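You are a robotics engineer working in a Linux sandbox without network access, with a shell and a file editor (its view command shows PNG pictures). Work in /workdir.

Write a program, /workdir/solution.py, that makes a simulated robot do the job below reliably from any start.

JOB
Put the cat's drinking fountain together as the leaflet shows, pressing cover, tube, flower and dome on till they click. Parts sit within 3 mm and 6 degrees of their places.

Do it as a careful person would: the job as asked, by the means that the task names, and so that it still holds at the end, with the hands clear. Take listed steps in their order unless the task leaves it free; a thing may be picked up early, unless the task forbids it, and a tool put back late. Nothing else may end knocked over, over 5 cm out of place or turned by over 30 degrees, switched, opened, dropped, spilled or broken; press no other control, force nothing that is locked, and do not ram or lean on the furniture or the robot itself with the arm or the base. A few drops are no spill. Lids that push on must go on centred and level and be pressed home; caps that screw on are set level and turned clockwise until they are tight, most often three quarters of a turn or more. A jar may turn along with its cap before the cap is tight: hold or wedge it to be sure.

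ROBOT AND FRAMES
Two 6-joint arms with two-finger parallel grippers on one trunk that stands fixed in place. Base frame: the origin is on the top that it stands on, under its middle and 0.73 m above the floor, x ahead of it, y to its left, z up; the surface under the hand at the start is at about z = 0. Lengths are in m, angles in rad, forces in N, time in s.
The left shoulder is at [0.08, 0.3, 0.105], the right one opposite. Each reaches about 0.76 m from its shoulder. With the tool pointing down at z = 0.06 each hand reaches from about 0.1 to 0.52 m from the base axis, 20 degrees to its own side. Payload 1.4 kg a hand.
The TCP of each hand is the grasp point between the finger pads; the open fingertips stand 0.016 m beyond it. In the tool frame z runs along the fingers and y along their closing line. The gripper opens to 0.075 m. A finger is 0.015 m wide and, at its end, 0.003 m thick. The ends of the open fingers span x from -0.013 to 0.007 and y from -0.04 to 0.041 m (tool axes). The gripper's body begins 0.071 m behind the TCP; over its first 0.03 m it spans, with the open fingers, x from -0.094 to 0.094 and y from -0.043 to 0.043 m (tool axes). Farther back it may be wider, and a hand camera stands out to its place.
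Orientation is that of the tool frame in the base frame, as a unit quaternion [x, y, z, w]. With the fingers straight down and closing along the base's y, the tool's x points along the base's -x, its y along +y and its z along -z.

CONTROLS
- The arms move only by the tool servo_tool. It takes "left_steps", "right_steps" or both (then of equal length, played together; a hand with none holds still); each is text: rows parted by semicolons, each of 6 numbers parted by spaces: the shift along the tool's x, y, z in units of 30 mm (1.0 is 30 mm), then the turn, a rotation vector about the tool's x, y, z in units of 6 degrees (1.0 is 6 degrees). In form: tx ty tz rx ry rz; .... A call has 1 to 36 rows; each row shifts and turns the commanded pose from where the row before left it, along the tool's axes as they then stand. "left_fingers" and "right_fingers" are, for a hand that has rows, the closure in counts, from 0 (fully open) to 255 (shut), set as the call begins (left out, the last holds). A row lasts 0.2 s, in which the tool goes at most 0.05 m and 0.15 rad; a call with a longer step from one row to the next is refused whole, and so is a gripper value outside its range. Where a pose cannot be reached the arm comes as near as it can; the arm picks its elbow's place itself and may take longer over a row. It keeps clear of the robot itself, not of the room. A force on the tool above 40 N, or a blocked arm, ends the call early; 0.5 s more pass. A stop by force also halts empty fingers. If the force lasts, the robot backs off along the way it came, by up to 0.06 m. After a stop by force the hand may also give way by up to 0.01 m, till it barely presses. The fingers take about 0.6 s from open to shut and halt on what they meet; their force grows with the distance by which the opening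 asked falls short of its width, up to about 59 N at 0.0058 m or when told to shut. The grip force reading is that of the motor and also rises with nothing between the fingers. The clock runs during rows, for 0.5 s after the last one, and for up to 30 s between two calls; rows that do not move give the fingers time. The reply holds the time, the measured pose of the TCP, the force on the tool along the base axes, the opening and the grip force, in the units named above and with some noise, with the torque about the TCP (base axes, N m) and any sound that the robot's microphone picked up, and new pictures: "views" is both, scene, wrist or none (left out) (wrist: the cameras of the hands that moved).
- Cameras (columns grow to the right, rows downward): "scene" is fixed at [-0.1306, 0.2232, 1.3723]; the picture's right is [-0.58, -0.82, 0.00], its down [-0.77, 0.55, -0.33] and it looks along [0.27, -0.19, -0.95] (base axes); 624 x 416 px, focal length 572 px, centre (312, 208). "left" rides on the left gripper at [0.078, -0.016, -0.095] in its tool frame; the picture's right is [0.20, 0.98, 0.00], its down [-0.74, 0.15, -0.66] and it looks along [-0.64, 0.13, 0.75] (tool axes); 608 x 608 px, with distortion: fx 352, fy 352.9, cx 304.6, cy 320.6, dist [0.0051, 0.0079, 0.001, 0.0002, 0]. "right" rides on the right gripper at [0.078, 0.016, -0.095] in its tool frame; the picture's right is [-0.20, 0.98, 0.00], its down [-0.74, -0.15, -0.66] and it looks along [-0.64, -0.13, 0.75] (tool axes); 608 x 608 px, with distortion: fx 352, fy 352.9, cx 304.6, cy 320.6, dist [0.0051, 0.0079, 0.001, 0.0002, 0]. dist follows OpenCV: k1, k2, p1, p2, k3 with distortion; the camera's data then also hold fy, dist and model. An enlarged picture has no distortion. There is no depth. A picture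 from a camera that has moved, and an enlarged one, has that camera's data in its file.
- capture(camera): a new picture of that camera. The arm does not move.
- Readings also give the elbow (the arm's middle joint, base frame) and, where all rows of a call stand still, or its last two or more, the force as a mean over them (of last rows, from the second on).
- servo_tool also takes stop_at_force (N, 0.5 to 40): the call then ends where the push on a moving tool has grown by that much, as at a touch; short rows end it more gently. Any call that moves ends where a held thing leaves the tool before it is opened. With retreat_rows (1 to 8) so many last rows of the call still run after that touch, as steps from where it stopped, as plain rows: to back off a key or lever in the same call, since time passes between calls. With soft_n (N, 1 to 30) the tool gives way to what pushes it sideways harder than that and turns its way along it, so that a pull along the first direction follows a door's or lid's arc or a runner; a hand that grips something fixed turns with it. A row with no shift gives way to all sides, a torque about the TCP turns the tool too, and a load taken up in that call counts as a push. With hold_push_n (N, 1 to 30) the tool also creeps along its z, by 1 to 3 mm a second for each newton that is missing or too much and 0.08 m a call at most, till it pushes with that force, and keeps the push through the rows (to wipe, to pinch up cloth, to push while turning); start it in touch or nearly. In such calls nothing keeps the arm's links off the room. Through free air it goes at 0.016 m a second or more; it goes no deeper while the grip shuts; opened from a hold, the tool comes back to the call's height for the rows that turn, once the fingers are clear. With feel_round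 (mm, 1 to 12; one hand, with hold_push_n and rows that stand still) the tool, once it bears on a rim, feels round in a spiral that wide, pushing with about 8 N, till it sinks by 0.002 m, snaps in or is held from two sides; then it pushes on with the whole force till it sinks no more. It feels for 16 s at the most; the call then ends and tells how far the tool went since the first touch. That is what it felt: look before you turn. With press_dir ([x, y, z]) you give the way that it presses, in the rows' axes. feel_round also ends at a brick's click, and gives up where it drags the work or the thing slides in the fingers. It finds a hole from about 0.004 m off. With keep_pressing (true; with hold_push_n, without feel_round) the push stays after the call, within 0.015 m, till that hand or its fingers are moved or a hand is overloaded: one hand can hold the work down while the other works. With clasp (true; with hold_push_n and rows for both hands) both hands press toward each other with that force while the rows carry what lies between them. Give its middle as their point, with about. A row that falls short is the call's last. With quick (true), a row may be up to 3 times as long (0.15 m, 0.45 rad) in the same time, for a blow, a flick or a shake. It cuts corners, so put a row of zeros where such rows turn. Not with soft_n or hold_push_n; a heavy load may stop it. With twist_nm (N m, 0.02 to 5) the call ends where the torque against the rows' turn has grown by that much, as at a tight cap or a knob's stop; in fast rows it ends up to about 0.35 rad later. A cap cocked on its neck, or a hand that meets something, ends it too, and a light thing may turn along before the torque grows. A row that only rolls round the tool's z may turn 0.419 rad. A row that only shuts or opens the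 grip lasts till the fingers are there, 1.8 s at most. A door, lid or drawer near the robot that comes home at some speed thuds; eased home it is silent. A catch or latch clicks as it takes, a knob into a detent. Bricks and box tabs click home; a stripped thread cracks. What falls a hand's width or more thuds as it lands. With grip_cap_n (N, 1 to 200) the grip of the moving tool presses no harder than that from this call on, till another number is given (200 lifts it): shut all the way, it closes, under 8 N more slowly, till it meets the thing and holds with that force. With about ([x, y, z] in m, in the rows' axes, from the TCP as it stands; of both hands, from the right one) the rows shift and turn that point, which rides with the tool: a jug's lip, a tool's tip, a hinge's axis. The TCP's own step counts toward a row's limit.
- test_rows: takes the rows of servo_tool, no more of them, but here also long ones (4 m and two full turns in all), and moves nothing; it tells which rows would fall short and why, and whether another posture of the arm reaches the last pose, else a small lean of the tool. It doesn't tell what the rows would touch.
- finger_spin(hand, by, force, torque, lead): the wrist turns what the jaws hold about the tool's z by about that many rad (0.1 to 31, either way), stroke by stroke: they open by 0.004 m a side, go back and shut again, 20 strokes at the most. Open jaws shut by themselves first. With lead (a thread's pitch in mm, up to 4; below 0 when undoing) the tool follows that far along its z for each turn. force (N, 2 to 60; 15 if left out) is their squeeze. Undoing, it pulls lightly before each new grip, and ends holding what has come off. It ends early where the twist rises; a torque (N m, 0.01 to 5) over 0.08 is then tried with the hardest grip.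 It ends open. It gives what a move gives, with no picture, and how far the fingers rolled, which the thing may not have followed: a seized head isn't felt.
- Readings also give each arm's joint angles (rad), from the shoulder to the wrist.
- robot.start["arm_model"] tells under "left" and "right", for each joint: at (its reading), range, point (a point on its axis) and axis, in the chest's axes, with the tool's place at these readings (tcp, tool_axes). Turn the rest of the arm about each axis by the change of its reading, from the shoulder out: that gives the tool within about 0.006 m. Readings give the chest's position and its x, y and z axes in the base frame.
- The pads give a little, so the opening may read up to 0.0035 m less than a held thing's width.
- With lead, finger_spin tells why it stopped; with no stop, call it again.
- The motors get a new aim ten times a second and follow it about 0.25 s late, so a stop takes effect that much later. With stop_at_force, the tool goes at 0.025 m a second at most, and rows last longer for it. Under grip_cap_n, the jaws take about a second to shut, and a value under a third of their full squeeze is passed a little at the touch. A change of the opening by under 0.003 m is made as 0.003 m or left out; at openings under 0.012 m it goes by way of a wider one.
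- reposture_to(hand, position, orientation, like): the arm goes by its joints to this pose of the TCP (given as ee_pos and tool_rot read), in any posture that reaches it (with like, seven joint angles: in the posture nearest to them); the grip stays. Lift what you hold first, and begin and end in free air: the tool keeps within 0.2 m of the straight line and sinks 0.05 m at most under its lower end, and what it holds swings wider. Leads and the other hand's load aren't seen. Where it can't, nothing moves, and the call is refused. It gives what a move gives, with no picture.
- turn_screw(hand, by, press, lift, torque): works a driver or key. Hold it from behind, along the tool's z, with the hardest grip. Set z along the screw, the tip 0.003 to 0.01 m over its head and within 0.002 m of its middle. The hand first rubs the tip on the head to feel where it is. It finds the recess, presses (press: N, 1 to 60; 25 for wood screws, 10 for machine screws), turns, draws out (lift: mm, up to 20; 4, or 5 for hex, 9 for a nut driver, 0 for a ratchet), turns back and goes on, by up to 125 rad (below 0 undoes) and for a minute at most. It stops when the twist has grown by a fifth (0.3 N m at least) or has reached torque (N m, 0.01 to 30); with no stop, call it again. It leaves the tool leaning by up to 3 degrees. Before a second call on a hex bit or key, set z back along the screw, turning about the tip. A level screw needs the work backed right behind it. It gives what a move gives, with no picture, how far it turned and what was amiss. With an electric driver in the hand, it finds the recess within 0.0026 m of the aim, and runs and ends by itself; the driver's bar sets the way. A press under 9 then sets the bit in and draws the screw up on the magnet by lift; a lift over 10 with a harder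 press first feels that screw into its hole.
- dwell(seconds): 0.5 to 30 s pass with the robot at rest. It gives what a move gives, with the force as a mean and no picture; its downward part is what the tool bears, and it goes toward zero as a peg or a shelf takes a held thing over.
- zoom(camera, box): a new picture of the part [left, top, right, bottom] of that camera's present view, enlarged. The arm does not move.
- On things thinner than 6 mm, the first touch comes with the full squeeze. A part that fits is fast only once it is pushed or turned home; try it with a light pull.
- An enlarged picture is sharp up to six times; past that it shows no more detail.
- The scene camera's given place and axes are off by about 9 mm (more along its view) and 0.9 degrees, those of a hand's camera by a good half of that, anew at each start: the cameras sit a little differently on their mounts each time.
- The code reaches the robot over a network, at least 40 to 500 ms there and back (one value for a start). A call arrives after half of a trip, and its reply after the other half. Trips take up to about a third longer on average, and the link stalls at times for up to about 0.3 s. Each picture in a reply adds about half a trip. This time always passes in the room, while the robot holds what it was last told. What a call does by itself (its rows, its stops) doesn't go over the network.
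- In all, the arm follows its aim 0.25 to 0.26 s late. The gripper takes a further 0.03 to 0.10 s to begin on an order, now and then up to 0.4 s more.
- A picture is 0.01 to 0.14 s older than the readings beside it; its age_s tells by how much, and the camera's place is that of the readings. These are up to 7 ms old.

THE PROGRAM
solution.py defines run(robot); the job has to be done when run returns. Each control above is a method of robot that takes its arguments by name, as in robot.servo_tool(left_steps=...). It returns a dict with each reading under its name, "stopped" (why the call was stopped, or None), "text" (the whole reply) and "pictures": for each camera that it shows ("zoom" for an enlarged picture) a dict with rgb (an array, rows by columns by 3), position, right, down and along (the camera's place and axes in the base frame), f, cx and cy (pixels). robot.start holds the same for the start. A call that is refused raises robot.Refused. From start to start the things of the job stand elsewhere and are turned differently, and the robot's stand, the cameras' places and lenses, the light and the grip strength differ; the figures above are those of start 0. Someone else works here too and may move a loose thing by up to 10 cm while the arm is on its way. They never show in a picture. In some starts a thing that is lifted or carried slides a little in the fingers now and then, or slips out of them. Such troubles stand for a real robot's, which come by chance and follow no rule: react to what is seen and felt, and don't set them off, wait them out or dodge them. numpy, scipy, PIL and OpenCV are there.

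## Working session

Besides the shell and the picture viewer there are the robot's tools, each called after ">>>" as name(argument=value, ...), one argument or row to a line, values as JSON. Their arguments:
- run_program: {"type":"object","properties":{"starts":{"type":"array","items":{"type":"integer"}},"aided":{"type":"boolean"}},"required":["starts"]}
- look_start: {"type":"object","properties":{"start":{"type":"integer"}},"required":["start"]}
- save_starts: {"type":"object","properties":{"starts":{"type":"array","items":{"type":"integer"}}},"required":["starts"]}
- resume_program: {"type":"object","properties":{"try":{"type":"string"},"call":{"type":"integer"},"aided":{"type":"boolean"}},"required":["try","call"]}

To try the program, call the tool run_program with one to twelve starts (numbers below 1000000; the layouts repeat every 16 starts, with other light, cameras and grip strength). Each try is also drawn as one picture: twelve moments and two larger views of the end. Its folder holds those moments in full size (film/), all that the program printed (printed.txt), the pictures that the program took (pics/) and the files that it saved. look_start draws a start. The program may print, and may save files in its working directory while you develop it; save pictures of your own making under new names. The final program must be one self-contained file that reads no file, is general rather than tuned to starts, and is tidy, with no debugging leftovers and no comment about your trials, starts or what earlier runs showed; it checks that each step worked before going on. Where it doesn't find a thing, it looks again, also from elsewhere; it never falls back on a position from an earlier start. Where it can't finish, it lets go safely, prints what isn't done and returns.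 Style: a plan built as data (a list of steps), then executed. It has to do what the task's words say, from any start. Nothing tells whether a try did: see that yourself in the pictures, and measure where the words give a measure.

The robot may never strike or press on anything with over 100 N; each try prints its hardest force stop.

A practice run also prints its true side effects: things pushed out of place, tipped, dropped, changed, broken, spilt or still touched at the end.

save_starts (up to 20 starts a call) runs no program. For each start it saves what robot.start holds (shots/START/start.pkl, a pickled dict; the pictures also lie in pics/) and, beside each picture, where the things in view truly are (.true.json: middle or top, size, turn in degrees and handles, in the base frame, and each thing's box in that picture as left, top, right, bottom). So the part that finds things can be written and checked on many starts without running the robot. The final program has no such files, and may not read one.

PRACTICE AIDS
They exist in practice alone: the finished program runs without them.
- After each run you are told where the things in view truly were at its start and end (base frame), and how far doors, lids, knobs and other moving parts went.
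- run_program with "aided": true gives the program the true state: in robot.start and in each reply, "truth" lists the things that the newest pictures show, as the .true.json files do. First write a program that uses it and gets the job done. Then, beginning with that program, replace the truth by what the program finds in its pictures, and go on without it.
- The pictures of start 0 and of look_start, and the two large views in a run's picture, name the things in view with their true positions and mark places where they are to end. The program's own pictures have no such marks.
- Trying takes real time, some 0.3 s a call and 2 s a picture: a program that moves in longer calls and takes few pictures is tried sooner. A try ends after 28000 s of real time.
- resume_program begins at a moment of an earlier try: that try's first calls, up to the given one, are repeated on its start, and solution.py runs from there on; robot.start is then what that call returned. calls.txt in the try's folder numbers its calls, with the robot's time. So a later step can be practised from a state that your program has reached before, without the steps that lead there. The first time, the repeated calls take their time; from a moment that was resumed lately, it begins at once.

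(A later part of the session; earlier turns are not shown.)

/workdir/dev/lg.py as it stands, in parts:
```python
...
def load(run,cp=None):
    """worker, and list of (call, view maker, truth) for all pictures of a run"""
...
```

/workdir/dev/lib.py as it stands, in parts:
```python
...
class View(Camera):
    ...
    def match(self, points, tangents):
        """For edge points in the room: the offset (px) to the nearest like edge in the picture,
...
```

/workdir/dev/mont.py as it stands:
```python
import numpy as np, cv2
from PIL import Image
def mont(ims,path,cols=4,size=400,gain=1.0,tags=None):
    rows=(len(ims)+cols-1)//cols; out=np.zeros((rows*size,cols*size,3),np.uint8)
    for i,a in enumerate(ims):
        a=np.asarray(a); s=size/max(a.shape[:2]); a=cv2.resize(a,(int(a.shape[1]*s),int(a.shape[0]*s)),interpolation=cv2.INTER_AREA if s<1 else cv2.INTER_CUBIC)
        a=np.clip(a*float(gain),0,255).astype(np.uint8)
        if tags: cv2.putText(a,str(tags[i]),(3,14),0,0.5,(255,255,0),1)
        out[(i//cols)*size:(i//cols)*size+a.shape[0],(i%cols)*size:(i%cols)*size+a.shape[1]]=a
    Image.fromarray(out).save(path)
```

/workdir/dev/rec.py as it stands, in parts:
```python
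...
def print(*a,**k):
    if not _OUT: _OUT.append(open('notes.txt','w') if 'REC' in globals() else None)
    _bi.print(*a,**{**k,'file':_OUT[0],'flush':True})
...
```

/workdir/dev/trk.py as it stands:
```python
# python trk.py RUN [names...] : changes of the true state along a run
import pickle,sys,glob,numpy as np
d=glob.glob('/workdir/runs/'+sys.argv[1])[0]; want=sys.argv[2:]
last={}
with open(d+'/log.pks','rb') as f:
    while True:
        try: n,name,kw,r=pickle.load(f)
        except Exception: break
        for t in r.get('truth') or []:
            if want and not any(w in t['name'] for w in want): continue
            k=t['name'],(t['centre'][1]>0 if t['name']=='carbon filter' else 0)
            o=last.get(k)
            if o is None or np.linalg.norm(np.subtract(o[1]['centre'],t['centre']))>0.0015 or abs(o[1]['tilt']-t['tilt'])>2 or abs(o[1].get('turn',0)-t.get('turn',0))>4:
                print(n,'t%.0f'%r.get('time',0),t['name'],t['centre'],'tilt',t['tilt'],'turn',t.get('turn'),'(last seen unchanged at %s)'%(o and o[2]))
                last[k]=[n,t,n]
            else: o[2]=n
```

```bash
cd /workdir/dev; python show.py 039_start122 400 63 64 67 70 71 75 76 79 2>&1 | tail -2; cat show.py; cat ../src/45_room.py
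```

```text
import sys,glob
from mont import *
run=sys.argv[1]; d=glob.glob(f'/workdir/runs/{run}')[0]; size=int(sys.argv[2]); fs=[]
for a in sys.argv[3:]:
    if '-' in a and a[0].isdigit(): lo,hi=map(int,a.split('-')); fs+=[f for k in range(lo,hi+1) for f in glob.glob(f'{d}/d{k:03d}_*')]
    elif a.isdigit(): fs+=glob.glob(f'{d}/d{int(a):03d}_*')
    else: fs+=sorted(glob.glob(f'{d}/{a}'))
mont([np.array(Image.open(f).convert('RGB')) for f in fs],'/workdir/pics/a.png',cols=min(len(fs),max(1,1600//size)),size=size,tags=[f.split('/')[-1][:-4] for f in fs])


# ---------------------------------------------------------------- what stands where

@dataclass(eq=False)
class Thing:
    kind: str
    pose: np.ndarray = None         # None while it is not known, or the thing is in a hand
    fitted: bool = False            # whether it has been built into the fountain
    last_seen: np.ndarray = None    # where to start looking for it once it is lost
    top_known: bool = False         # for a thing whose ends look alike

    def __post_init__(self):
        self.shape = SHAPES[self.kind]

    @property
    def middle(self):
        return carry(self.pose, Z * self.shape.height / 2)

    def right_way_up(self, grip):
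        """The same grip; if either end may be the thing's top, it is the one nearer the hand."""
        flips = self.shape.flips[:1 if self.top_known else 2]
        return min((grip @ flip for flip in flips), key=lambda option: option[2, 2])

    def lose(self):
        self.last_seen, self.pose = self.middle, None
        self.fitted = self.top_known = False


BOARD_STUDS = {"holder": (-108 * MM, 60 * MM, BOARD_TOP), "peg": (-108 * MM, -60 * MM, BOARD_TOP)}
TRUNK = [post(47, (0, 0, 0), (0, 0, 46)), box((-39, 39), (-39, 39), (0, 96)),
         post(20, (0, 0, 90), (-140, 0, 400))]
ARM_FOOT = [box((20, 104), (190, 395), (0, 12)), box((15, 100), (260, 340), (0, 120))]


@lru_cache(None)
def robot_clouds():
    trunk, foot = (np.vstack([block.skin(5 * MM) for block in blocks]) for blocks in (TRUNK, ARM_FOOT))
    return [trunk, foot, foot * [1, -1, 1]]


class Room:
    """All that is known of the things round the robot."""

    def __init__(self):
        self.things = {}
        for kind in *LOOKS, *BOARD_STUDS:
            for name in ("first filter", "second filter") if kind == "filter" else (kind,):
                self.things[name] = Thing(kind)
        self.board, self.basin = self.things.pop("board"), self.things["basin"]

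    def __getitem__(self, name):
        return self.things[name]

    def standing(self, *without):
        return [thing for thing in self.things.values()
                if thing.pose is not None and thing not in without]

    def solids(self, *without):
        return [(thing.shape, thing.pose) for thing in self.standing(*without)]

    def clouds(self, *without):
        """Points all over each body that stands in the room."""
        return robot_clouds() + [carry(pose, shape.skin) for shape, pose in self.solids(*without)]

    def fence(self):
        """Points along the board's edge, and others that keep the hands from the unknown past
        its ends and its far side."""
        if self.board.pose is None:
            return np.zeros((0, 3))
        ends = np.mgrid[0:0.25:0.01, -0.43:0.44:0.86, 0:0.16:0.01].reshape(3, -1).T
        back = np.mgrid[0.24:0.25:0.1, -0.43:0.43:0.01, 0:0.3:0.01].reshape(3, -1).T
        edge = along(self.board.shape.lines[1], 2)[:, :3] * MM
        return carry(self.board.pose, np.vstack([ends, back, edge]))

    def floor(self, points):
        """The height of the table or the board under each point."""
        if self.board.pose is None:
            return np.full(len(points), BOARD_TOP)
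        local = np.abs(carry(inverse(self.board.pose), points)[:, :2])
        return BOARD_TOP * np.all(local < self.board.shape.corners.max(0)[:2], 1)

    def resting(self, shape, pose):
        """The poses in which a thing may rest there: level, or tipped over the board's edge."""
        skin = carry(pose, shape.skin[::7])
        high = self.floor(skin) > 0
        steps = [np.zeros(3)]
        if 0.1 < high.mean() < 0.97:
            axis = unit(np.cross(Z, skin[~high].mean(0) - skin[high].mean(0)))
            steps += [axis * share * min(30 * DEG, BOARD_TOP / shape.radius) for share in (0.5, 0.9)]
        poses, middle = [], frame(skin.mean(0))
        for step in steps:
            tipped = nudged(middle, np.r_[0, 0, 0, step]) @ inverse(middle) @ pose
            points = carry(tipped, shape.skin[::7])
            poses.append(shifted(tipped, Z * np.max(self.floor(points) - points[:, 2])))
        return poses

    def examine(self, thing, guess, views, shift=6 * MM, tilt=4 * DEG, most=3):
        """Fits a thing near a guessed pose in up to three views; None if none shows the place."""
        shape, others = thing.shape, self.solids(thing)
        chosen = best_views(views, shape, guess, most, others)
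        if not chosen:
            return None
        pivot = Z * shape.height * (0.8 if guess[2, 2] > 0.5 else 0.5)
        doubt = doubt_of([shift, shift, 3 * MM], tilt, spin_doubt(shape), guess[:3, :3], pivot)
        spins = np.arange(0, 60, 15) if shape.fold == 6 and most > 1 else [0]
        fits = [max((locate(chosen[:1], shape, guess @ frame(rotation=turn(spin * DEG * Z)), doubt, others)
                     for spin in spins), key=lambda fit: fit.support)]
        if thing.kind == "dish":
            guess = fix_spin(chosen[0], shape, fits[0].pose, others)
            fits = [refine(chosen[:1], shape, guess, guess, doubt, others)]
        for view in chosen[1:]:
            last = fits[-1]
            slack = doubt_of(2.2 * MM, 0.5 * DEG, spin_doubt(shape) / 16, last.pose[:3, :3])
            fits.append(locate([view], shape, last.pose, last.doubt + slack, others, keep=2))
        weights, supports = [3, 2, 1][:len(fits)], [fit.support for fit in fits]
        support = min(np.average(supports, weights=weights), 0.2 + min(supports[:2]))
        return Fit(fits[-1].pose, support, np.average([fit.count for fit in fits], weights=weights),
                   fits[-1].doubt)

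    def best_way(self, thing, guesses, views):
        """Of the guessed ways for a thing to lie at one place, the one that explains most edges."""
        if thing is self.board:
            return self.examine(thing, guesses[0], views, tilt=0.3 * DEG)
        shape, usual = thing.shape, LOOKS[thing.kind].leans[0] * DEG
        tilt = min(5 * DEG, 1.5 * MM / shape.radius)

        def merit(pose, fit):
            if fit is None or abs((fit.pose - pose)[2] @ [0, 0, shape.height / 2, 1]) > 7 * MM:
                return -np.inf
            odds = 1 if abs(angle(fit.pose[:3, 2], Z) - usual) < 40 * DEG else 0.7
            return (fit.support - 0.25) * fit.count * odds

        poses = [pose for guess in guesses for pose in self.resting(shape, guess)]
        if len(poses) > 9:
            poses.sort(key=lambda pose: -merit(pose, self.examine(thing, pose, views, tilt=tilt, most=1)))
            del poses[4:]
        tried = [(pose, self.examine(thing, pose, views, tilt=tilt)) for pose in poses]
        best = max(tried, key=lambda pair: merit(*pair))
        return best[1] if merit(*best) > -np.inf else None

    def suspects(self, thing, top, views):
        """Fits at the places of the map where a thing may be, the likeliest first."""
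        thing.pose, found = None, []
        taken = top.covered(self.clouds(), thing.shape.radius > 0.05)
        for score, guesses in top.candidates(thing.kind, taken, 7):
            fit = self.best_way(thing, guesses, views) or Fit(self.resting(thing.shape, guesses[0])[0], 0.2, 0, None)
            fit.support *= min(1, 0.4 + 4 * fit.count / len(thing.shape.fixed_edges))
            near = thing.last_seen is not None and np.linalg.norm((fit.pose[:3, 3] - thing.last_seen)[:2]) < 0.125
            found.append((fit.support + 0.06 * min(score, 3) + 0.12 * near, fit))
            if fit.support > 0.64:
                break
        return [fit for _, fit in sorted(found, key=lambda pair: -pair[0])]

    def find(self, thing, top, views):
        """Looks for a thing on the map; tells whether it was found."""
        for fit in self.suspects(thing, top, views)[:1]:
            thing.pose = fit.pose if fit.support > 0.38 else None
        return thing.pose is not None

    def find_studs(self, views):
        """Finds what is fixed to the board."""
        for kind, place in BOARD_STUDS.items():
            stud = self[kind]
            stud.pose = self.board.pose @ frame(place)
            pairs = self.sightings(stud, views, doubt_of([3 * MM, 3 * MM, 0.3 * MM], 0.3 * DEG))[2]
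            stud.pose = frame(np.median([stud.pose[:3, 3], *(fit.pose[:3, 3] for _, fit in pairs)], 0))

    def sightings(self, thing, views, doubt):
        """A level thing's shape, its height, and its fit in each view that shows enough of it."""
        shape, others, pairs = thing.shape, self.solids(thing), []
        points = carry(thing.pose, shape.fixed_edges[::8, :3] * MM)
        for view in views:
            if np.mean(~view.hidden(points, others)) > (0.12 if thing is self.board else 0.6):
                fit = locate([view], shape, thing.pose, doubt, others, keep=2)
                pairs += [(view, fit)] * (fit.support > 0.5)
        return shape, 0 if thing is self.board else self.floor(thing.pose[None, :3, 3])[0], pairs
```

View /workdir/pics/a.png

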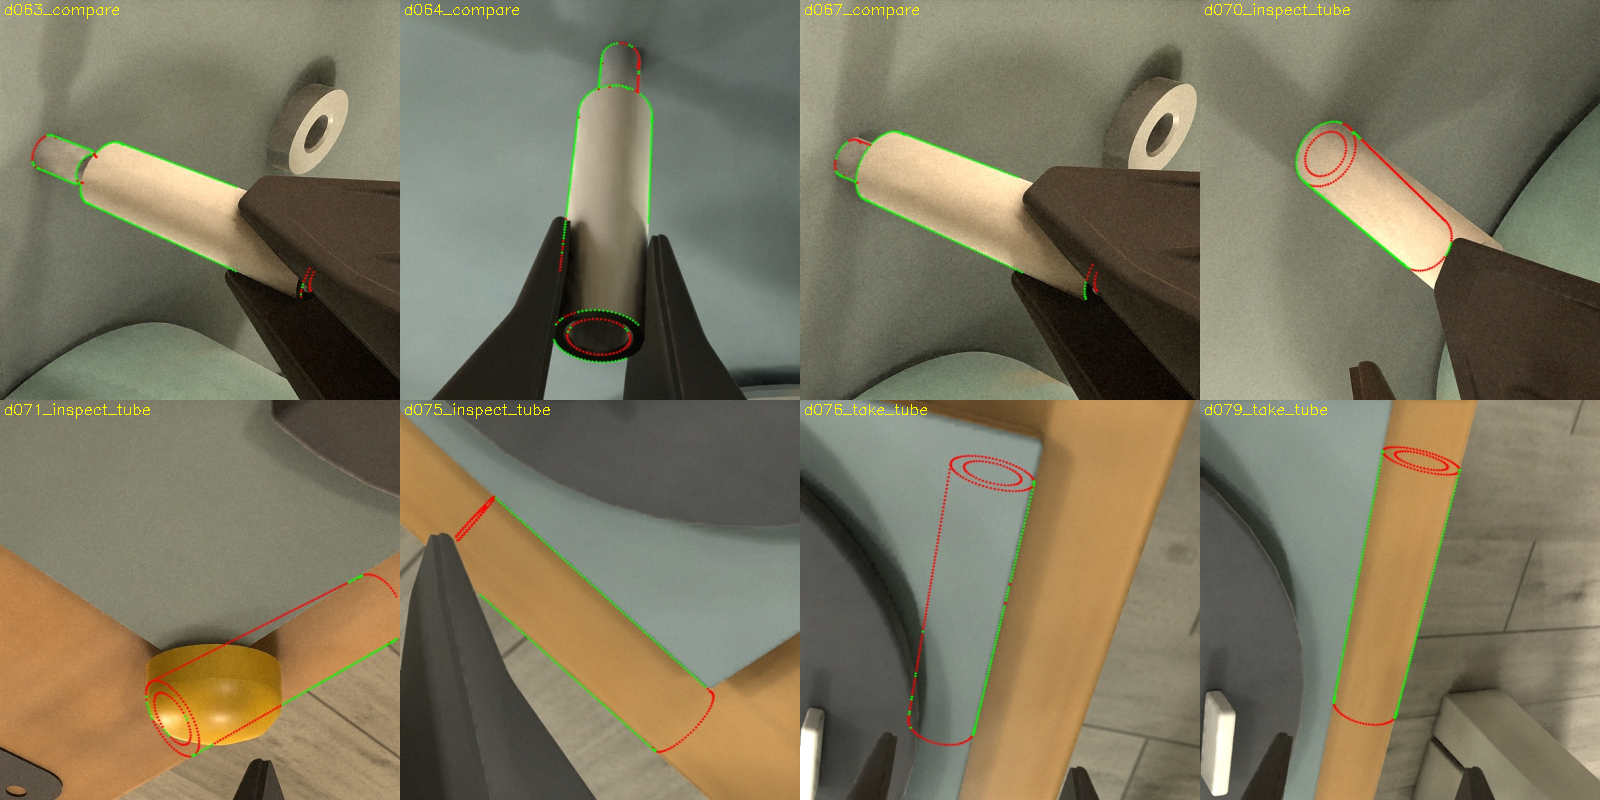

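```bash
cd /workdir; awk '/STEP second filter/{f=1} f' runs/039_start126/notes.txt | cut -c1-200 | sed -n 4,62p; python dev/trk.py 039_start126 plate | cut -c1-120 | tail -12
```

```text
#743 t1330 compare l pic 175 0.72/137 0.72/130 [ 0.5 -1.6 -0.3] [-0.3  0.1  0.5 -0.3 -0.6  0. ]
#744 t1330 compare r pic 176 0.70/139 0.61/278 [ 0.3 -3.2 -0.2] [-2.2 -7.5  0.8 -5.3  1.3  0. ]
#744 t1330 refer 2 [-0.4 -1.7 -1.8 -1.2  0.2  0. ]
#750 t1342 inspect plate sup 0.85 n190 err[ 1.8 -1.6  0.6] tilt 0.1/0 pic 177
#755 t1350 take plate sup 0.85 n142 err[ 2.2 -0.6  0.6] tilt 0.1/0 pic 178 [ 0.5  0.9  0.  -0.2 -0.1  0. ]
#761 t1362 reached [-0.   0.   1.4  0.1 -0.1 -0.2]
#762 t1365 gap 0.0333
#765 t1367 grip plate sup 0.80 n107 err[ 2.7 -0.8  0.4] tilt 0.3/0 pic 179 [-1.8 -0.3 -1.2  0.  -0.3 -0. ]
#770 t1378 grip plate sup 0.77 n107 err[-0.5  0.3  0.5] tilt 0.5/1 pic 180 [ 0.4 -0.5  0.1  0.   0.   0.1]
#776 t1389 compare l pic 181 0.66/128 0.65/160 [ 1.6  0.1 -1.3] [-0.2 -0.2 -1.3 -0.6  0.1  0. ]
#776 t1389 measure [-0.3 -0.1 -1.2 -0.4  0.1  0. ] to home [-0.1  0.1 38.2 -0.6  0.4  0.2]
#780 t1396 compare l pic 182 0.59/123 0.52/170 [ 0.  -2.5 -3.1] [ 1.4 -1.  -2.6 -0.5  0.3  0. ]
#780 t1396 measure [ 1.7 -1.  -1.4 -0.1  0.1 -0. ] to home [ 1.7 -0.8 37.1 -0.6  0.4 -0. ]
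#783 t1402 compare l pic 183 0.57/119 0.51/173 [-0.1 -1.9 -4.2] [ 1.  -0.4 -4.  -0.6  0.3 -0. ]
#783 t1402 measure [-0.4  0.6 -1.2 -0.   0.   0. ] to home [-0.9  0.7 40.3  1.1 -1.   0.1]
#783 t1402 miss [ 0.5 -0.8  2.8 -0.2 -0.1  0. ]
#786 t1408 compare l pic 184 0.56/118 0.53/167 [ 0.1 -0.3 -0.9] [ 1.2  1.3 -0.7 -0.6  0.4 -0. ]
#786 t1408 measure [-0.3 -0.4  1.9 -0.   0.   0. ] to home [-0.9 -0.8 44.7  1.1 -1.4  0. ]
#786 t1408 miss [ 0.3  0.6 -1.5  0.3 -0.2  0. ]
#787 t1411 entered [-0.9 -0.1 28.7 -0.4  0.5  0.1] [-3.6, -3.2, -2.5]
#788 t1411 compare l pic 185 0.64/140 0.59/163 [-0.5 -3.6 -5. ] [ 0.7 -2.5 -3.9 -0.3 -0.1  0. ]
#788 t1411 measure [ 0.3  0.1 -0.9  0.1 -0.2 -0. ] to home [-0.6  0.  27.8 -0.3  0.3  0.1]
#790 t1415 set [ 3.3  4.5 22.5  2.5 -2.6  0.1] [-3.2, -2.6, 8.1]
#793 t1419 compare r pic 186 0.17/114 0.14/115 [-4.7  4.4 -0.3] [-0.1  7.   0.9 -2.1  1.8 -0. ]
#794 t1419 compare l pic 187 0.35/153 0.26/107 [-0.2  0.6  0.6] [ 0.2  4.2  3.6 -0.9  0.3  0. ]
#797 t1426 compare r pic 188 0.34/103 0.11/14 [-2.  -1.5 -0. ] [-3.9  2.8 -2.2  0.6  0.8  0. ]
#800 t1433 compare r pic 189 0.29/185 0.12/113 [ 1.3  5.  -0.6] [ 1.   7.6 -2.5 -0.  -0.5 -0. ]
plate: the plate does not sit in its place
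#806 t1444 doubtful basin sup 0.46 n179 err[-0.2  0.1  0.3] tilt 0.9/0 pic
#806 t1444 inspect basin sup 0.46 n179 err[-0.2  0.1  0.3] tilt 0.9/0 pic 190
#806 t1444 fountain [-1.2  2.7  0. ]
#807 t1444 compare r pic 191 0.05/15 0.35/192 [ 0.3 -0.6 -4. ] [ 0.3 -0.7 -4.2  0.   0.   0. ]
#808 t1444 compare l pic 192 0.29/105 0.46/231 [-0.1 -3.3 -4.9] [-2.5 -2.5 -5.5  2.4  4.8 -0. ]
#811 t1451 compare r pic 193 0.16/115 0.36/51 [ 1.6 -1.7 -1.1] [-2.7 -0.9  1.2  0.7 -4.2 -0. ]
#814 t1455 compare r pic 194 0.26/124 0.52/193 [ 2.9 -2.3 -5.9] [ 7.7 -3.  -2.2 -3.5  5.8 -0. ]
#814 t1455 refer 0 [0. 0. 0. 0. 0. 0.]
#820 t1465 doubtful plate sup 0.29 n156 err[  0.5  -0.9 -26.2] tilt 0.9/16 pic
#820 t1465 inspect plate sup 0.61 n17 err[ -1.4  -2.  -88.6] tilt 1.5/16 pic 195
plate: the plate cannot be reached
#826 t1484 doubtful basin sup 0.43 n283 err[-1.7  2.2 -0.4] tilt 0.3/0 pic
#826 t1484 inspect basin sup 0.43 n283 err[-1.7  2.2 -0.4] tilt 0.3/0 pic 196
#826 t1484 fountain [-3.2  4.6 -0. ]
#827 t1484 compare r pic 197 0.14/67 0.46/289 [ 0.9 -0.9 -0.6] [-0.1 -0.7 -1.6  0.   0.2  0. ]
#828 t1484 compare l pic 198 0.22/144 0.32/318 [ 0.1 -2.6 -4.2] [ 3.3 -4.7 -7.6  3.1  3.5  0. ]
#831 t1493 compare r pic 199 0.16/136 0.23/332 [-1.3 -0.8 -5.1] [-0.4  0.6 -5.2 -1.3 -0.6 -0. ]
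#834 t1496 compare r pic 200 0.16/137 0.26/250 [-1.  -1.5  0.1] [-0.   0.2 -1.  -2.1 -1.2  0. ]
#834 t1496 refer 0 [0. 0. 0. 0. 0. 0.]
#840 t1511 doubtful plate sup 0.36 n84 err[ -0.2  -3.5 -60.9] tilt 7.7/0 pic
#840 t1511 inspect plate sup 0.56 n59 err[ -0.1  -1.7 -65.7] tilt 3.1/0 pic 201
plate: the plate cannot be reached
#846 t1533 doubtful basin sup 0.32 n355 err[0.1 0.2 4.8] tilt 0.6/0 pic
#846 t1533 inspect basin sup 0.32 n355 err[0.1 0.2 4.8] tilt 0.6/0 pic 202
#852 t1546 doubtful basin sup 0.32 n340 err[ 1.1 -1.   4. ] tilt 0.7/0 pic
#852 t1546 inspect basin sup 0.32 n340 err[ 1.1 -1.   4. ] tilt 0.7/0 pic 203
#864 t1559 suspect basin sup 0.12 n247 err[151.4 145.5  -1.9] tilt 0.5/0 pic
#870 t1575 doubtful basin sup 0.03 n481 err[153.8 148.9  -2.9] tilt 1.1/0 pic
#870 t1575 inspect basin sup 0.03 n481 err[153.8 148.9  -2.9] tilt 1.1/0 pic 204
#870 t1575 suspect basin sup 0.12 n205 err[134.5 134.7  -5.9] tilt 1.1/0 pic
#876 t1583 doubtful basin sup 0.02 n493 err[142.  131.8  -6.7] tilt 1.9/0 pic
764 t1367 drinking plate [0.362, -0.237, 0.043] tilt 0 turn None (last seen unchanged at 763)
769 t1378 drinking plate [0.377, -0.025, 0.133] tilt 1 turn None (last seen unchanged at 768)
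771 t1382 drinking plate [0.374, -0.021, 0.128] tilt 2 turn None (last seen unchanged at 770)
772 t1384 drinking plate [0.376, -0.017, 0.128] tilt 1 turn None (last seen unchanged at 771)
781 t1400 drinking plate [0.373, -0.017, 0.131] tilt 2 turn None (last seen unchanged at 780)
782 t1402 drinking plate [0.373, -0.017, 0.133] tilt 2 turn None (last seen unchanged at 781)
784 t1406 drinking plate [0.374, -0.018, 0.138] tilt 2 turn None (last seen unchanged at 783)
785 t1408 drinking plate [0.373, -0.018, 0.135] tilt 2 turn None (last seen unchanged at 784)
787 t1411 drinking plate [0.374, -0.018, 0.12] tilt 0 turn None (last seen unchanged at 786)
789 t1414 drinking plate [0.376, -0.014, 0.117] tilt 3 turn None (last seen unchanged at 788)
791 t1417 drinking plate [0.376, -0.015, 0.114] tilt 16 turn None (last seen unchanged at 790)
836 t1505 drinking plate [0.376, -0.014, 0.09] tilt 0 turn None (last seen unchanged at 835)
```

```bash
cd /workdir/dev; python show.py 039_start126 520 175 176 181 183 185 187; cat ../src/15_parts.py ../src/25_fit.py
```

```text
def spun(polygon, count, first=0.0):
    """Copies of a flat polygon, turned evenly about the origin."""
    return [np.array(polygon) @ turn(Z * (first + 2 * np.pi * k / count))[:2, :2].T
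            for k in range(count)]


def bar(start, end, width):
    return [(start, -width / 2), (end, -width / 2), (end, width / 2), (start, width / 2)]


def arc(radius, least_x, count):
    return polar(radius, np.linspace(-1, 1, count) * np.arccos(least_x / radius))


PETAL = [(11, -4.9), (22, -10.45), (31, -9.4), (37, -4), (37, 4), (31, 9.4), (22, 10.45), (11, 4.9)]
FILTER_OFFSET = 37.0        # from the fountain's axis to the middle of a filter
HALF_RING = np.vstack([arc(70.5, 3.7, 25), arc(21.8, 3.7, 13)[::-1]]) - [FILTER_OFFSET, 0]

BOARD_TOP = 9 * MM

SHAPES = {
    "board": Shape(slabs=[(bar(-165, 165, 740), 0, 9)], fold=2),
    "holder": Shape([(5.3, 0), (13, 0), (13, 8), (6.3, 8), (5.3, 7)], faint=(0, 4)),
    "peg": Shape([(0, 0), (4.3, 0), (4.3, 12.5), (3.5, 14), (0, 14)], faint=(2,)),
    "basin": Shape([(0, 0), (89, 0), (90, 2), (90, 76), (85.8, 76), (85, 61.7), (78.7, 61.7),
                    (78, 13), (74.5, 9), (26.2, 8.5), (26.2, 14.5), (22.2, 14.5), (22.2, 8.5), (0, 8.5)],
                   faint=(2, 7, 8)),
    "pump": Shape([(0, 0), (21, 1.4), (21, 26), (12.5, 26), (12.5, 29), (10.2, 29), (10.2, 26),
                   (7.1, 26), (5.55, 24.5), (5.55, 11), (0, 11)], faint=(7, 9)),
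    "impeller": Shape([(0, 0), (4.3, 0), (5.15, 0.6), (5.15, 14.1), (9, 14.1), (9, 15.65),
                       (3, 15.65), (3, 24.25), (0, 24.25)], faint=(3, 6),
                      slabs=[(vane, 15.65, 23.6) for vane in spun(bar(3, 8.95, 1.25), 6)], fold=6),
    "cover": Shape([(0, 0), (16.5, 0), (16.5, 13), (15.5, 14), (5, 14), (5, 22.5), (4, 24),
                    (2.9, 24), (0, 24)], faint=(5,)),
    "foam ring": Shape([(23, 0), (29, 0), (29, 19), (21.6, 19), (21.6, 1.4)], faint=(0,)),
    "tube": Shape([(5.5, 0), (8, 0), (8, 58), (5.5, 58)], either_end=True),
    "dish": Shape([(9.4, 0), (74, 0), (74, 12), (83.5, 12), (83.5, 14), (73, 14), (72, 3.5),
                   (19, 3.5), (19, 25), (9.4, 25)],
                  slabs=[(wall, 3.5, 12) for wall in spun(bar(19, 72, 3), 2, 90 * DEG)], fold=2),
    "filter": Shape(slabs=[(HALF_RING, 0, 8.6), (bar(6.1, 9.9, 24), 8.6, 20)], fold=1),
    "plate": Shape([(9.25, 7), (82, 7), (82, 0), (84, 0), (84, 7), (90, 7), (90, 10), (17, 10),
                    (17, 24), (9.25, 24)]),
    "flower": Shape([(8.3, 0), (12, 0), (12, 26), (4.95, 26), (4.95, 8), (8.3, 8)], faint=(4, 5),
                    slabs=[(petal, 8.5, 10.5) for petal in spun(PETAL, 6)], fold=6),
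    "dome": Shape([(0, 0), (16, 0), (16, 8.2), (14.5, 12), (12.2, 14.5), (7.8, 16.5), (4.4, 17.6),
                   (0, 18)], faint=(3, 4, 5, 6)),
}

@dataclass
class Fit:
    pose: np.ndarray
    support: float          # the share of the expected edges that the pictures show
    count: int              # how many edge points were expected in view
    doubt: np.ndarray       # covariance of the pose


def doubt_of(shift, tilt, spin=0.0, axes=np.eye(3), pivot=(0, 0, 0)):
    """The covariance of a pose: it may shift along the room's axes, and tilt and spin about
    its own, round a point of its own."""
    spreads = np.r_[np.broadcast_to(shift, 3), np.broadcast_to(tilt, 2), spin] + 2e-5
    effect = np.eye(6)
    effect[:3, 3:], effect[3:, 3:] = np.cross(axes @ pivot, axes.T).T, axes
    return effect @ np.diag(spreads ** 2) @ effect.T


def doubt_along(axes, shifts, turns, lever=(0, 0, 0)):
    """The covariance of a pose that may shift along the given axes, and turn about them round
    a point at the end of the lever."""
    effect = np.kron(np.eye(2), axes)
    effect[:3, 3:] = np.cross(lever, axes.T).T
    return effect @ np.diag(np.r_[shifts, turns] ** 2) @ effect.T


def root(matrix):
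    """The symmetric square root of a covariance or of its inverse."""
    values, vectors = np.linalg.eigh(matrix)
    return vectors * np.sqrt(np.maximum(values, 0)) @ vectors.T


def grain(view, pose):
    """How many pixels a model's edge may be off: one, or more where the picture is very fine."""
    return max(1.0, 0.13 * MM * view.f / np.linalg.norm(pose[:3, 3] - view.eye))


def edge_terms(view, points, tangents, pose):
    """Offsets and distances of model edges from the picture's, in grains; their slopes by the
    pose; and how much each point counts, which is less where its edge is seen end on."""
    placed, tangents = carry(pose, points), tangents @ pose[:3, :3].T
    offsets, distance, slope = (term / grain(view, pose) for term in view.match(placed, tangents))
    counts = 1 - np.sum(tangents * unit(placed - view.eye), 1) ** 2
    return offsets, distance, np.c_[slope, np.cross(placed - pose[:3, 3], slope)], counts


def refine(views, shape, pose, prior, doubt, others=(), reach=5.0):
    """Pulls the model's edges onto the nearest edges of the pictures."""
    belief = np.linalg.inv(doubt)
    for k, width in enumerate(np.r_[np.geomspace(reach, 1.5, 7), 1.5, 1.5]):
        if k % 4 == 0:
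            edges = [view.visible_edges(shape, pose, others) for view in views]
            if sum(len(points) for points, _ in edges) < 12:
                return Fit(pose, 0.0, 0, doubt)
        terms = [edge_terms(view, *seen, pose) for view, seen in zip(views, edges) if len(seen[0])]
        offsets, distance, slope, counts = map(np.concatenate, zip(*terms))
        weights = counts * np.maximum(1 - (distance / width) ** 2, 0) ** 2
        weights *= min(1, 60 / (weights.sum() + 1)) / (0.3 * width) ** 2
        knowledge = belief + slope.T @ (slope * weights[:, None])
        pull = slope.T @ (weights * offsets) + belief @ between(pose, prior)
        pose = nudged(pose, np.linalg.solve(knowledge, pull))
    support = np.sum(counts * np.exp(-0.5 * distance ** 2)) / (counts.sum() + 5)
    return Fit(pose, float(support), counts.sum(), np.linalg.inv(knowledge))


def search(view, shape, prior, doubt, others=(), keep=4, draws=1200):
    """Likely poses within the doubt round the prior, found by a swarm of trial poses."""
    random = np.random.default_rng(0)
    points, tangents = view.visible_edges(shape, prior, others)
    if len(points) < 12:
        return []
    _, _, slope, counts = edge_terms(view, points, tangents, prior)
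    chosen = np.argsort(random.exponential(size=len(counts)) / (counts + 1e-6))[:130]
    points, tangents, slope = points[chosen], tangents[chosen], slope[chosen]
    sensitivity, belief = slope.T @ slope / len(points), np.linalg.inv(doubt)
    normals = view.edge_normals(carry(prior, points), tangents @ prior[:3, :3].T)
    bins = np.round(np.arctan2(normals[:, 1], normals[:, 0]) / np.pi * View.BINS).astype(int) % View.BINS
    arms, pixel = points @ prior[:3, :3].T, grain(view, prior)
    steps = random.standard_normal((draws, 6)) @ root(doubt)
    widest = np.clip(np.sqrt(np.trace(sensitivity @ doubt)) / 3, 2.5, 14)
    for width in np.geomspace(widest, 1.8, 5):
        turns = Rotation.from_rotvec(steps[:, 3:]).as_matrix()
        pixels = view.project(arms @ turns.transpose(0, 2, 1) + (prior[:3, 3] + steps[:, :3])[:, None])
        columns, rows = np.moveaxis(np.clip(pixels + 0.5, 0, view.size - 1).astype(int), -1, 0)
        scores = np.mean(np.exp(-0.5 * (view.gaps[bins, rows, columns] / (4 * width * pixel)) ** 2), 1)
        scores -= 0.004 * np.sum(steps @ belief * steps, 1)
        best = steps[np.argsort(-scores)[:draws // 12]]
        jitter = root(np.linalg.inv(sensitivity / (0.4 * width) ** 2 + 4 * belief))
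        steps = np.repeat(best, 12, 0)
        steps = np.vstack([best, steps + random.standard_normal(steps.shape) @ jitter])
    found = []
    for step in best:
        if all((step - other) @ sensitivity @ (step - other) > 2.5 ** 2 for other in found):
            found.append(step)
    return [nudged(prior, step) for step in found[:keep]]


def locate(views, shape, prior, doubt, others=(), keep=4):
    """The best fit of a shape within the doubt round the prior; the first view leads."""
    starts = search(views[0], shape, prior, doubt, others, keep) or [prior]
    fits = [refine(views, shape, start, prior, doubt, others) for start in starts]
    belief = np.linalg.inv(doubt)

    def merit(fit):
        step = between(prior, fit.pose)
        return fit.support - 0.004 * step @ belief @ step
    return max(fits, key=merit)


def fuse(prior, doubt, fits):
    """The pose that agrees best with several independent fits."""
    weights = [np.linalg.inv(fit.doubt) for fit in fits]
    knowledge = np.linalg.inv(doubt) + sum(weights)
    pull = sum((weight @ between(prior, fit.pose) for weight, fit in zip(weights, fits)), np.zeros(6))
    return nudged(prior, np.linalg.solve(knowledge, pull)), np.linalg.inv(knowledge)
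```

View /workdir/pics/a.png

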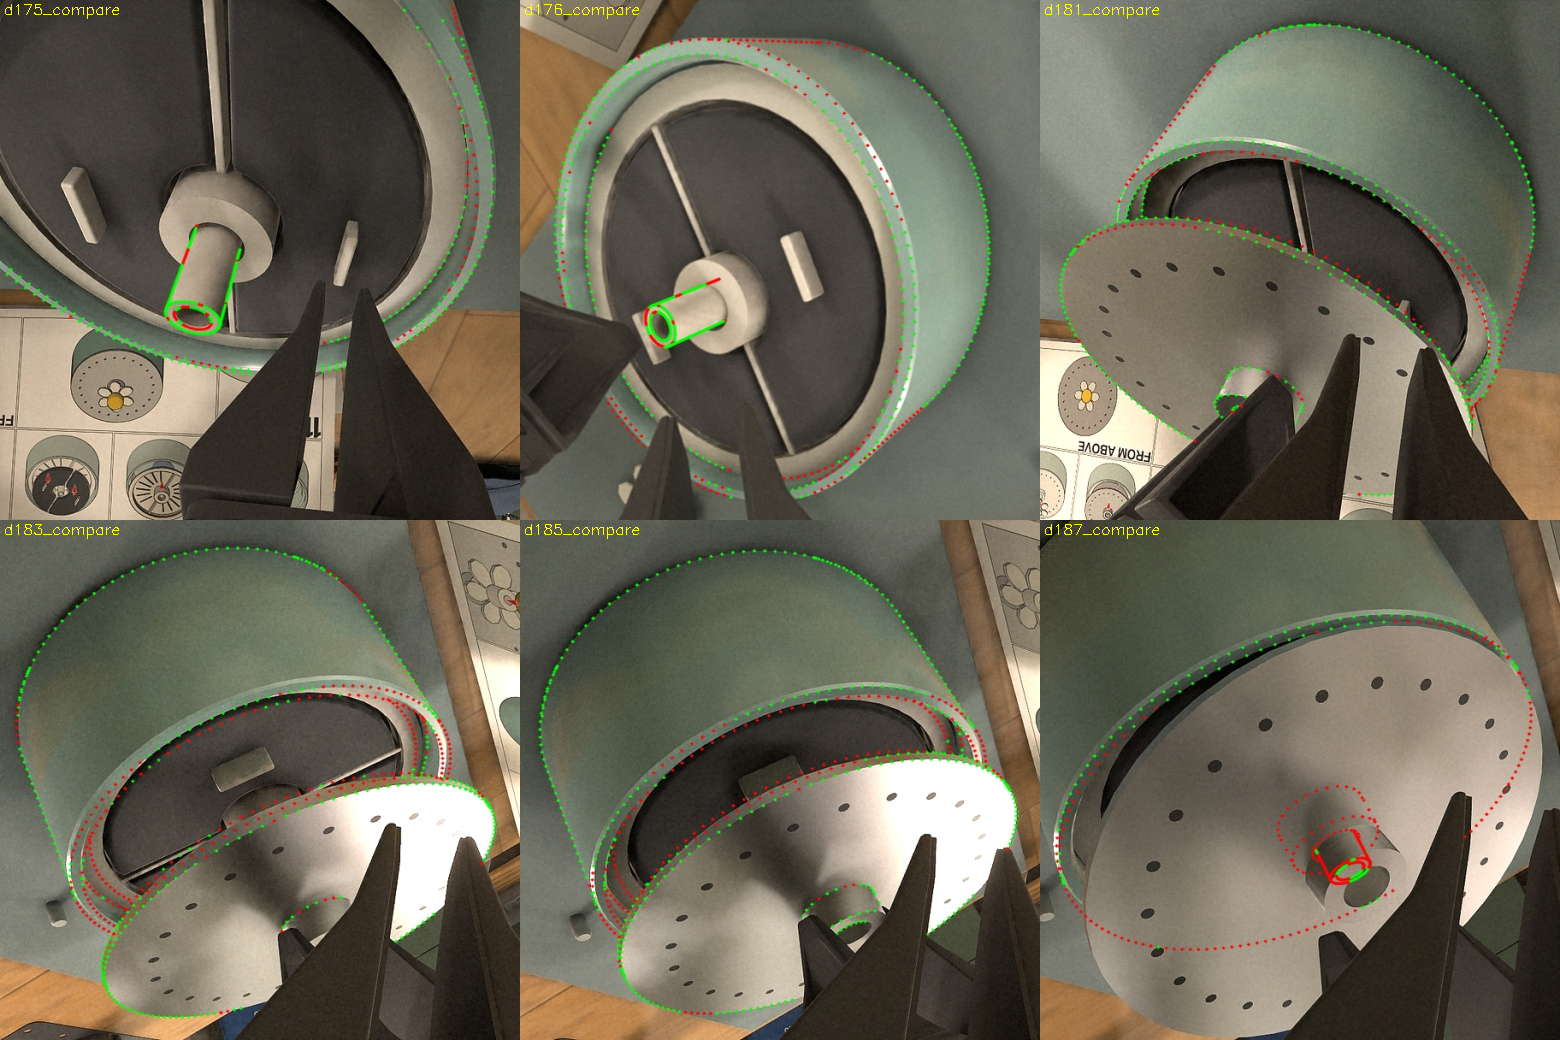

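```bash
cd /workdir/dev; cat > ent.py <<'E'
# python ent.py 'RUNGLOB' part... : true offset of the part from its seat at each 'miss'/'entered'/'set' note
import pickle,sys,glob,re,numpy as np
np.set_printoptions(precision=1,suppress=True,linewidth=170)
N={'pump':('cordless pump','fountain basin',.032),'impeller':('impeller','cordless pump',.041),'cover':('impeller cover','cordless pump',.055),'foam ring':('foam ring','cordless pump',.033),'tube':('riser tube','impeller cover',.086),'dish':('filter dish','riser tube',.072),'first filter':('carbon filter','filter dish',.073),'second filter':('carbon filter','filter dish',.073),'plate':('drinking plate','riser tube',.090),'flower':('flower spout','riser tube',.120),'dome':('flower dome','flower spout',.134)}
order=list(N)
for d in sorted(glob.glob('/workdir/runs/'+sys.argv[1])):
    T={}; cur={}
    with open(d+'/log.pks','rb') as f:
        while True:
            try: n,name,kw,r=pickle.load(f)
            except Exception: break
            new={}
            for t in r.get('truth') or []:
                if t['name']=='carbon filter' and 'carbon filter' in new and t['centre'][2]<new['carbon filter']['centre'][2]: continue
                new[t['name']]=t
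            cur={**cur,**new}; T[n]=cur
    k=0
    for l in open(d+'/notes.txt'):
        m=re.match(r'#(\d+) t\d+ (\w+) (.*)',l)
        if not m:
            if k<len(order) and order[k] in sys.argv[2:] and l.startswith(order[k]+':'): print('   ',l.strip()[:90])
            continue
        if m[2]=='STEP':
            if 'survey' not in l: k+=1
            continue
        if k<len(order) and order[k] in sys.argv[2:] and m[2] in('entered','set'):
            a,b,z=N[order[k]]; n=int(m[1]); t=T[n]; p=T[n-1]
            if a not in t or b not in t: continue
            off=lambda t:(np.array(t[a]['centre'])-[*t[b]['centre'][:2],z])*1e3
            print(d[-3:],order[k],n,m[2],m[3][:62],'| true',off(t),'tilt',t[a]['tilt'],'seat tilt',t[b]['tilt'])
E
python ent.py '039_*' dish plate
```

```text
112 dish 621 entered [ 0.4 -0.2 51.2  0.1  0.3  0.1] [-2.7, 2.2, -0.3] | true [ 1.  0. 52.] tilt 1 seat tilt 0
112 dish 624 set [ 1.1 -1.3 -1.2 -0.1  0.  -0.1] [1.9, -1.6, 4.3] | true [0. 0. 0.] tilt 0 seat tilt 0
112 plate 832 entered [-1.  -0.2 24.5 -0.5  0.6  0.1] [-4.0, -3.0, -3.0] | true [ 0.  0. 25.] tilt 1 seat tilt 0
112 plate 835 set [-0.5  0.4 -0.8 -0.2 -0.1  0. ] [-1.0, -1.8, 2.3] | true [0. 0. 0.] tilt 0 seat tilt 0
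115 dish 569 entered [ 0.   0.8 50.9  0.7  0.6  0.1] [0.7, -0.9, -0.2] | true [ 0. -1. 51.] tilt 1 seat tilt 0
115 dish 572 set [-0.1  0.9 -1.   0.2  0.   0.1] [-1.2, 1.5, 1.4] | true [0. 0. 0.] tilt 0 seat tilt 0
115 plate 807 entered [-0.4 -0.5 25.6 -0.6  0.5 -0. ] [-3.1, -2.9, -0.9] | true [ 1. -2. 27.] tilt 1 seat tilt 0
115 plate 810 set [ 0.1  0.6 -1.4  0.   0.   0.1] [1.9, 2.2, 0.3] | true [ 1. -1.  1.] tilt 0 seat tilt 0
119 dish 622 entered [ 0.6 -0.3 54.9  0.  -0.1  0.1] [-1.8, 1.4, -0.3] | true [-1. -2. 55.] tilt 0 seat tilt 0
119 dish 627 entered [-0.1 -1.5 55.1  0.1  0.  -0.2] [-4.0, 3.4, -0.1] | true [-3. -2. 56.] tilt 0 seat tilt 0
119 dish 633 entered [ 0.1 -0.5 54.5 -0.  -0.1 -0.2] [-3.7, 4.1, -1.8] | true [-2. -2. 56.] tilt 0 seat tilt 0
119 dish 641 entered [ 1.6  0.4 51.3  0.4  0.2  0. ] [-5.9, 5.7, -4.3] | true [-1. -2. 52.] tilt 0 seat tilt 0
119 dish 644 set [ 2.   0.5 -0.5  0.2 -0.6  0.1] [0.8, -1.2, 3.6] | true [-1.  0.  0.] tilt 0 seat tilt 0
119 plate 849 entered [ 0.3  0.8 23.3 -0.3  0.5 -0.1] [-3.4, -2.2, -4.1] | true [ 0.  0. 24.] tilt 0 seat tilt 0
119 plate 852 set [ 0.5  1.4 -0.7 -0.  -0.1  0. ] [-0.4, -0.1, 1.5] | true [1. 0. 0.] tilt 0 seat tilt 0
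121 dish 500 entered [ 0.2 -0.4 55.2  0.3  0.2  0. ] [-0.6, -0.2, 0.5] | true [ 0. -1. 54.] tilt 0 seat tilt 0
121 dish 506 entered [ 1.  -1.4 54.  -0.1 -0.  -0. ] [-2.6, 1.9, -1.2] | true [ 1. -2. 52.] tilt 0 seat tilt 0
121 dish 510 entered [ 1.  -0.9 55.5 -0.  -0.1  0. ] [-4.3, 2.5, -2.0] | true [ 1. -2. 54.] tilt 0 seat tilt 0
121 dish 517 entered [ 0.8 -0.8 50.4  0.5  0.4  0. ] [-0.6, 0.6, -0.3] | true [ 1. -2. 48.] tilt 0 seat tilt 0
121 dish 520 set [ 0.6 -0.6  1.7 -0.3 -0.2 -0. ] [-0.1, 0.5, 1.1] | true [-1. -1.  0.] tilt 0 seat tilt 0
121 plate 684 entered [-0.2  1.  26.5 -0.4  0.5  0.1] [0.5, 0.8, -0.2] | true [ 0.  0. 27.] tilt 0 seat tilt 0
121 plate 687 set [ 0.3 -0.2 -0.8 -0.1 -0.  -0.1] [1.9, 1.2, 0.4] | true [-1. -1.  1.] tilt 0 seat tilt 0
124 dish 552 entered [ 1.5 -0.7 54.3  0.   0.2  0.1] [-3.0, 1.1, 0.0] | true [ 0. -3. 56.] tilt 0 seat tilt 0
124 dish 559 entered [ 1.2 -0.3 55.5  0.  -0.1  0. ] [-5.1, 3.5, -1.2] | true [ 0. -3. 56.] tilt 0 seat tilt 0
124 dish 565 entered [-0.3 -0.6 55.5 -0.1 -0.  -0.1] [-5.0, 4.2, -1.5] | true [-1. -3. 56.] tilt 0 seat tilt 0
124 dish 573 entered [-0.5 -1.  55.8 -0.1 -0.1  0. ] [-3.8, 2.8, 0.3] | true [-1. -4. 56.] tilt 0 seat tilt 0
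124 dish 578 entered [ 0.9 -0.8 55.7 -0.1  0.2 -0.1] [-1.9, 1.4, 0.0] | true [-1. -4. 56.] tilt 0 seat tilt 0
124 dish 586 entered [-0.   0.2 55.2 -0.1 -0.1 -0.1] [-1.8, 1.1, 2.6] | true [-2. -3. 56.] tilt 0 seat tilt 0
    dish: the dish does not go onto its seat
124 dish 609 entered [ 1.2 -0.5 56.1 -0.  -0.1 -0. ] [-1.5, 2.1, 0.1] | true [ 0. -1. 56.] tilt 0 seat tilt 0
124 dish 616 entered [ 0.1  0.2 52.6  0.3  0.3 -0.1] [-4.6, 4.7, -3.4] | true [-1. -1. 52.] tilt 0 seat tilt 0
124 dish 619 set [ 0.2  1.8  0.8  0.3 -0.   0.1] [1.1, -0.4, 2.3] | true [-1.  0.  0.] tilt 0 seat tilt 0
124 plate 772 entered [-0.3  0.4 23.2 -0.7  0.7  0.1] [-4.3, -3.7, -2.8] | true [ 0.  0. 26.] tilt 1 seat tilt 0
124 plate 775 set [-0.5  0.5 -2.7 -0.2  0.3  0. ] [1.9, 0.0, 1.4] | true [-1. -1.  0.] tilt 0 seat tilt 0
125 dish 571 entered [ 1.2  0.5 50.7  0.8  0.4  0.1] [-3.9, 3.0, -3.5] | true [ 0. -2. 52.] tilt 1 seat tilt 0
125 dish 574 set [ 0.9  1.6 -0.6  0.4 -0.2  0. ] [-2.5, 2.1, 0.3] | true [-1.  0.  0.] tilt 1 seat tilt 0
125 plate 736 entered [ 0.3  0.4 24.5 -0.5  0.6  0.1] [-7.9, -7.8, -6.2] | true [ 0.  0. 25.] tilt 1 seat tilt 0
125 plate 739 set [ 0.4  1.2 -0.4 -0.1 -0.   0. ] [3.1, 3.0, 3.4] | true [0. 0. 0.] tilt 0 seat tilt 0
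126 dish 538 entered [-0.1 -0.2 54.3  0.1 -0.1  0.1] [-3.7, 4.8, -2.1] | true [-2. -2. 56.] tilt 0 seat tilt 0
126 dish 545 entered [-0.  -1.  54.7 -0.  -0.  -0. ] [2.8, -2.5, 4.5] | true [-1. -3. 56.] tilt 0 seat tilt 0
126 dish 550 entered [-0.8 -0.7 54.7  0.1  0.  -0. ] [-0.5, 1.3, 1.8] | true [-2. -3. 56.] tilt 0 seat tilt 0
126 dish 555 entered [ 0.5 -0.8 54.8  0.2  0.1  0. ] [3.3, -3.7, 3.4] | true [-1. -3. 56.] tilt 0 seat tilt 0
126 dish 560 entered [ 0.2  0.2 54.1  0.2  0.3 -0. ] [-1.3, 2.2, -0.8] | true [-1. -2. 55.] tilt 0 seat tilt 0
126 dish 566 entered [ 0.1 -1.1 54.   0.2  0.1  0. ] [-3.7, 3.2, -0.7] | true [-1. -4. 56.] tilt 0 seat tilt 0
    dish: the dish does not go onto its seat
126 dish 589 entered [ 0.1  0.5 53.8  0.4  0.1 -0. ] [-2.7, 3.8, -1.9] | true [-1.  0. 55.] tilt 0 seat tilt 0
126 dish 594 entered [ 0.3  0.5 50.6  0.6  0.2  0.1] [-3.2, 2.5, -0.5] | true [-1. -2. 52.] tilt 0 seat tilt 0
126 dish 597 set [ 0.6  2.1 -1.9  0.6 -0.3  0. ] [-2.3, 3.9, -0.5] | true [-1.  1.  0.] tilt 0 seat tilt 0
126 plate 787 entered [-0.9 -0.1 28.7 -0.4  0.5  0.1] [-3.6, -3.2, -2.5] | true [-1. -3. 30.] tilt 0 seat tilt 0
126 plate 790 set [ 3.3  4.5 22.5  2.5 -2.6  0.1] [-3.2, -2.6, 8.1] | true [ 1.  2. 27.] tilt 3 seat tilt 0
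    plate: the plate does not sit in its place
    plate: the plate cannot be reached
    plate: the plate cannot be reached
    plate: the plate cannot be reached
127 dish 526 entered [-0.  -1.  50.5  0.4  0.3 -0.1] [-3.5, 2.4, -2.2] | true [ 0. -1. 50.] tilt 0 seat tilt 0
127 dish 529 set [-0.9  0.1 -0.8  0.2  0.1  0. ] [-0.5, 1.1, 0.3] | true [-1.  0.  0.] tilt 0 seat tilt 0
```

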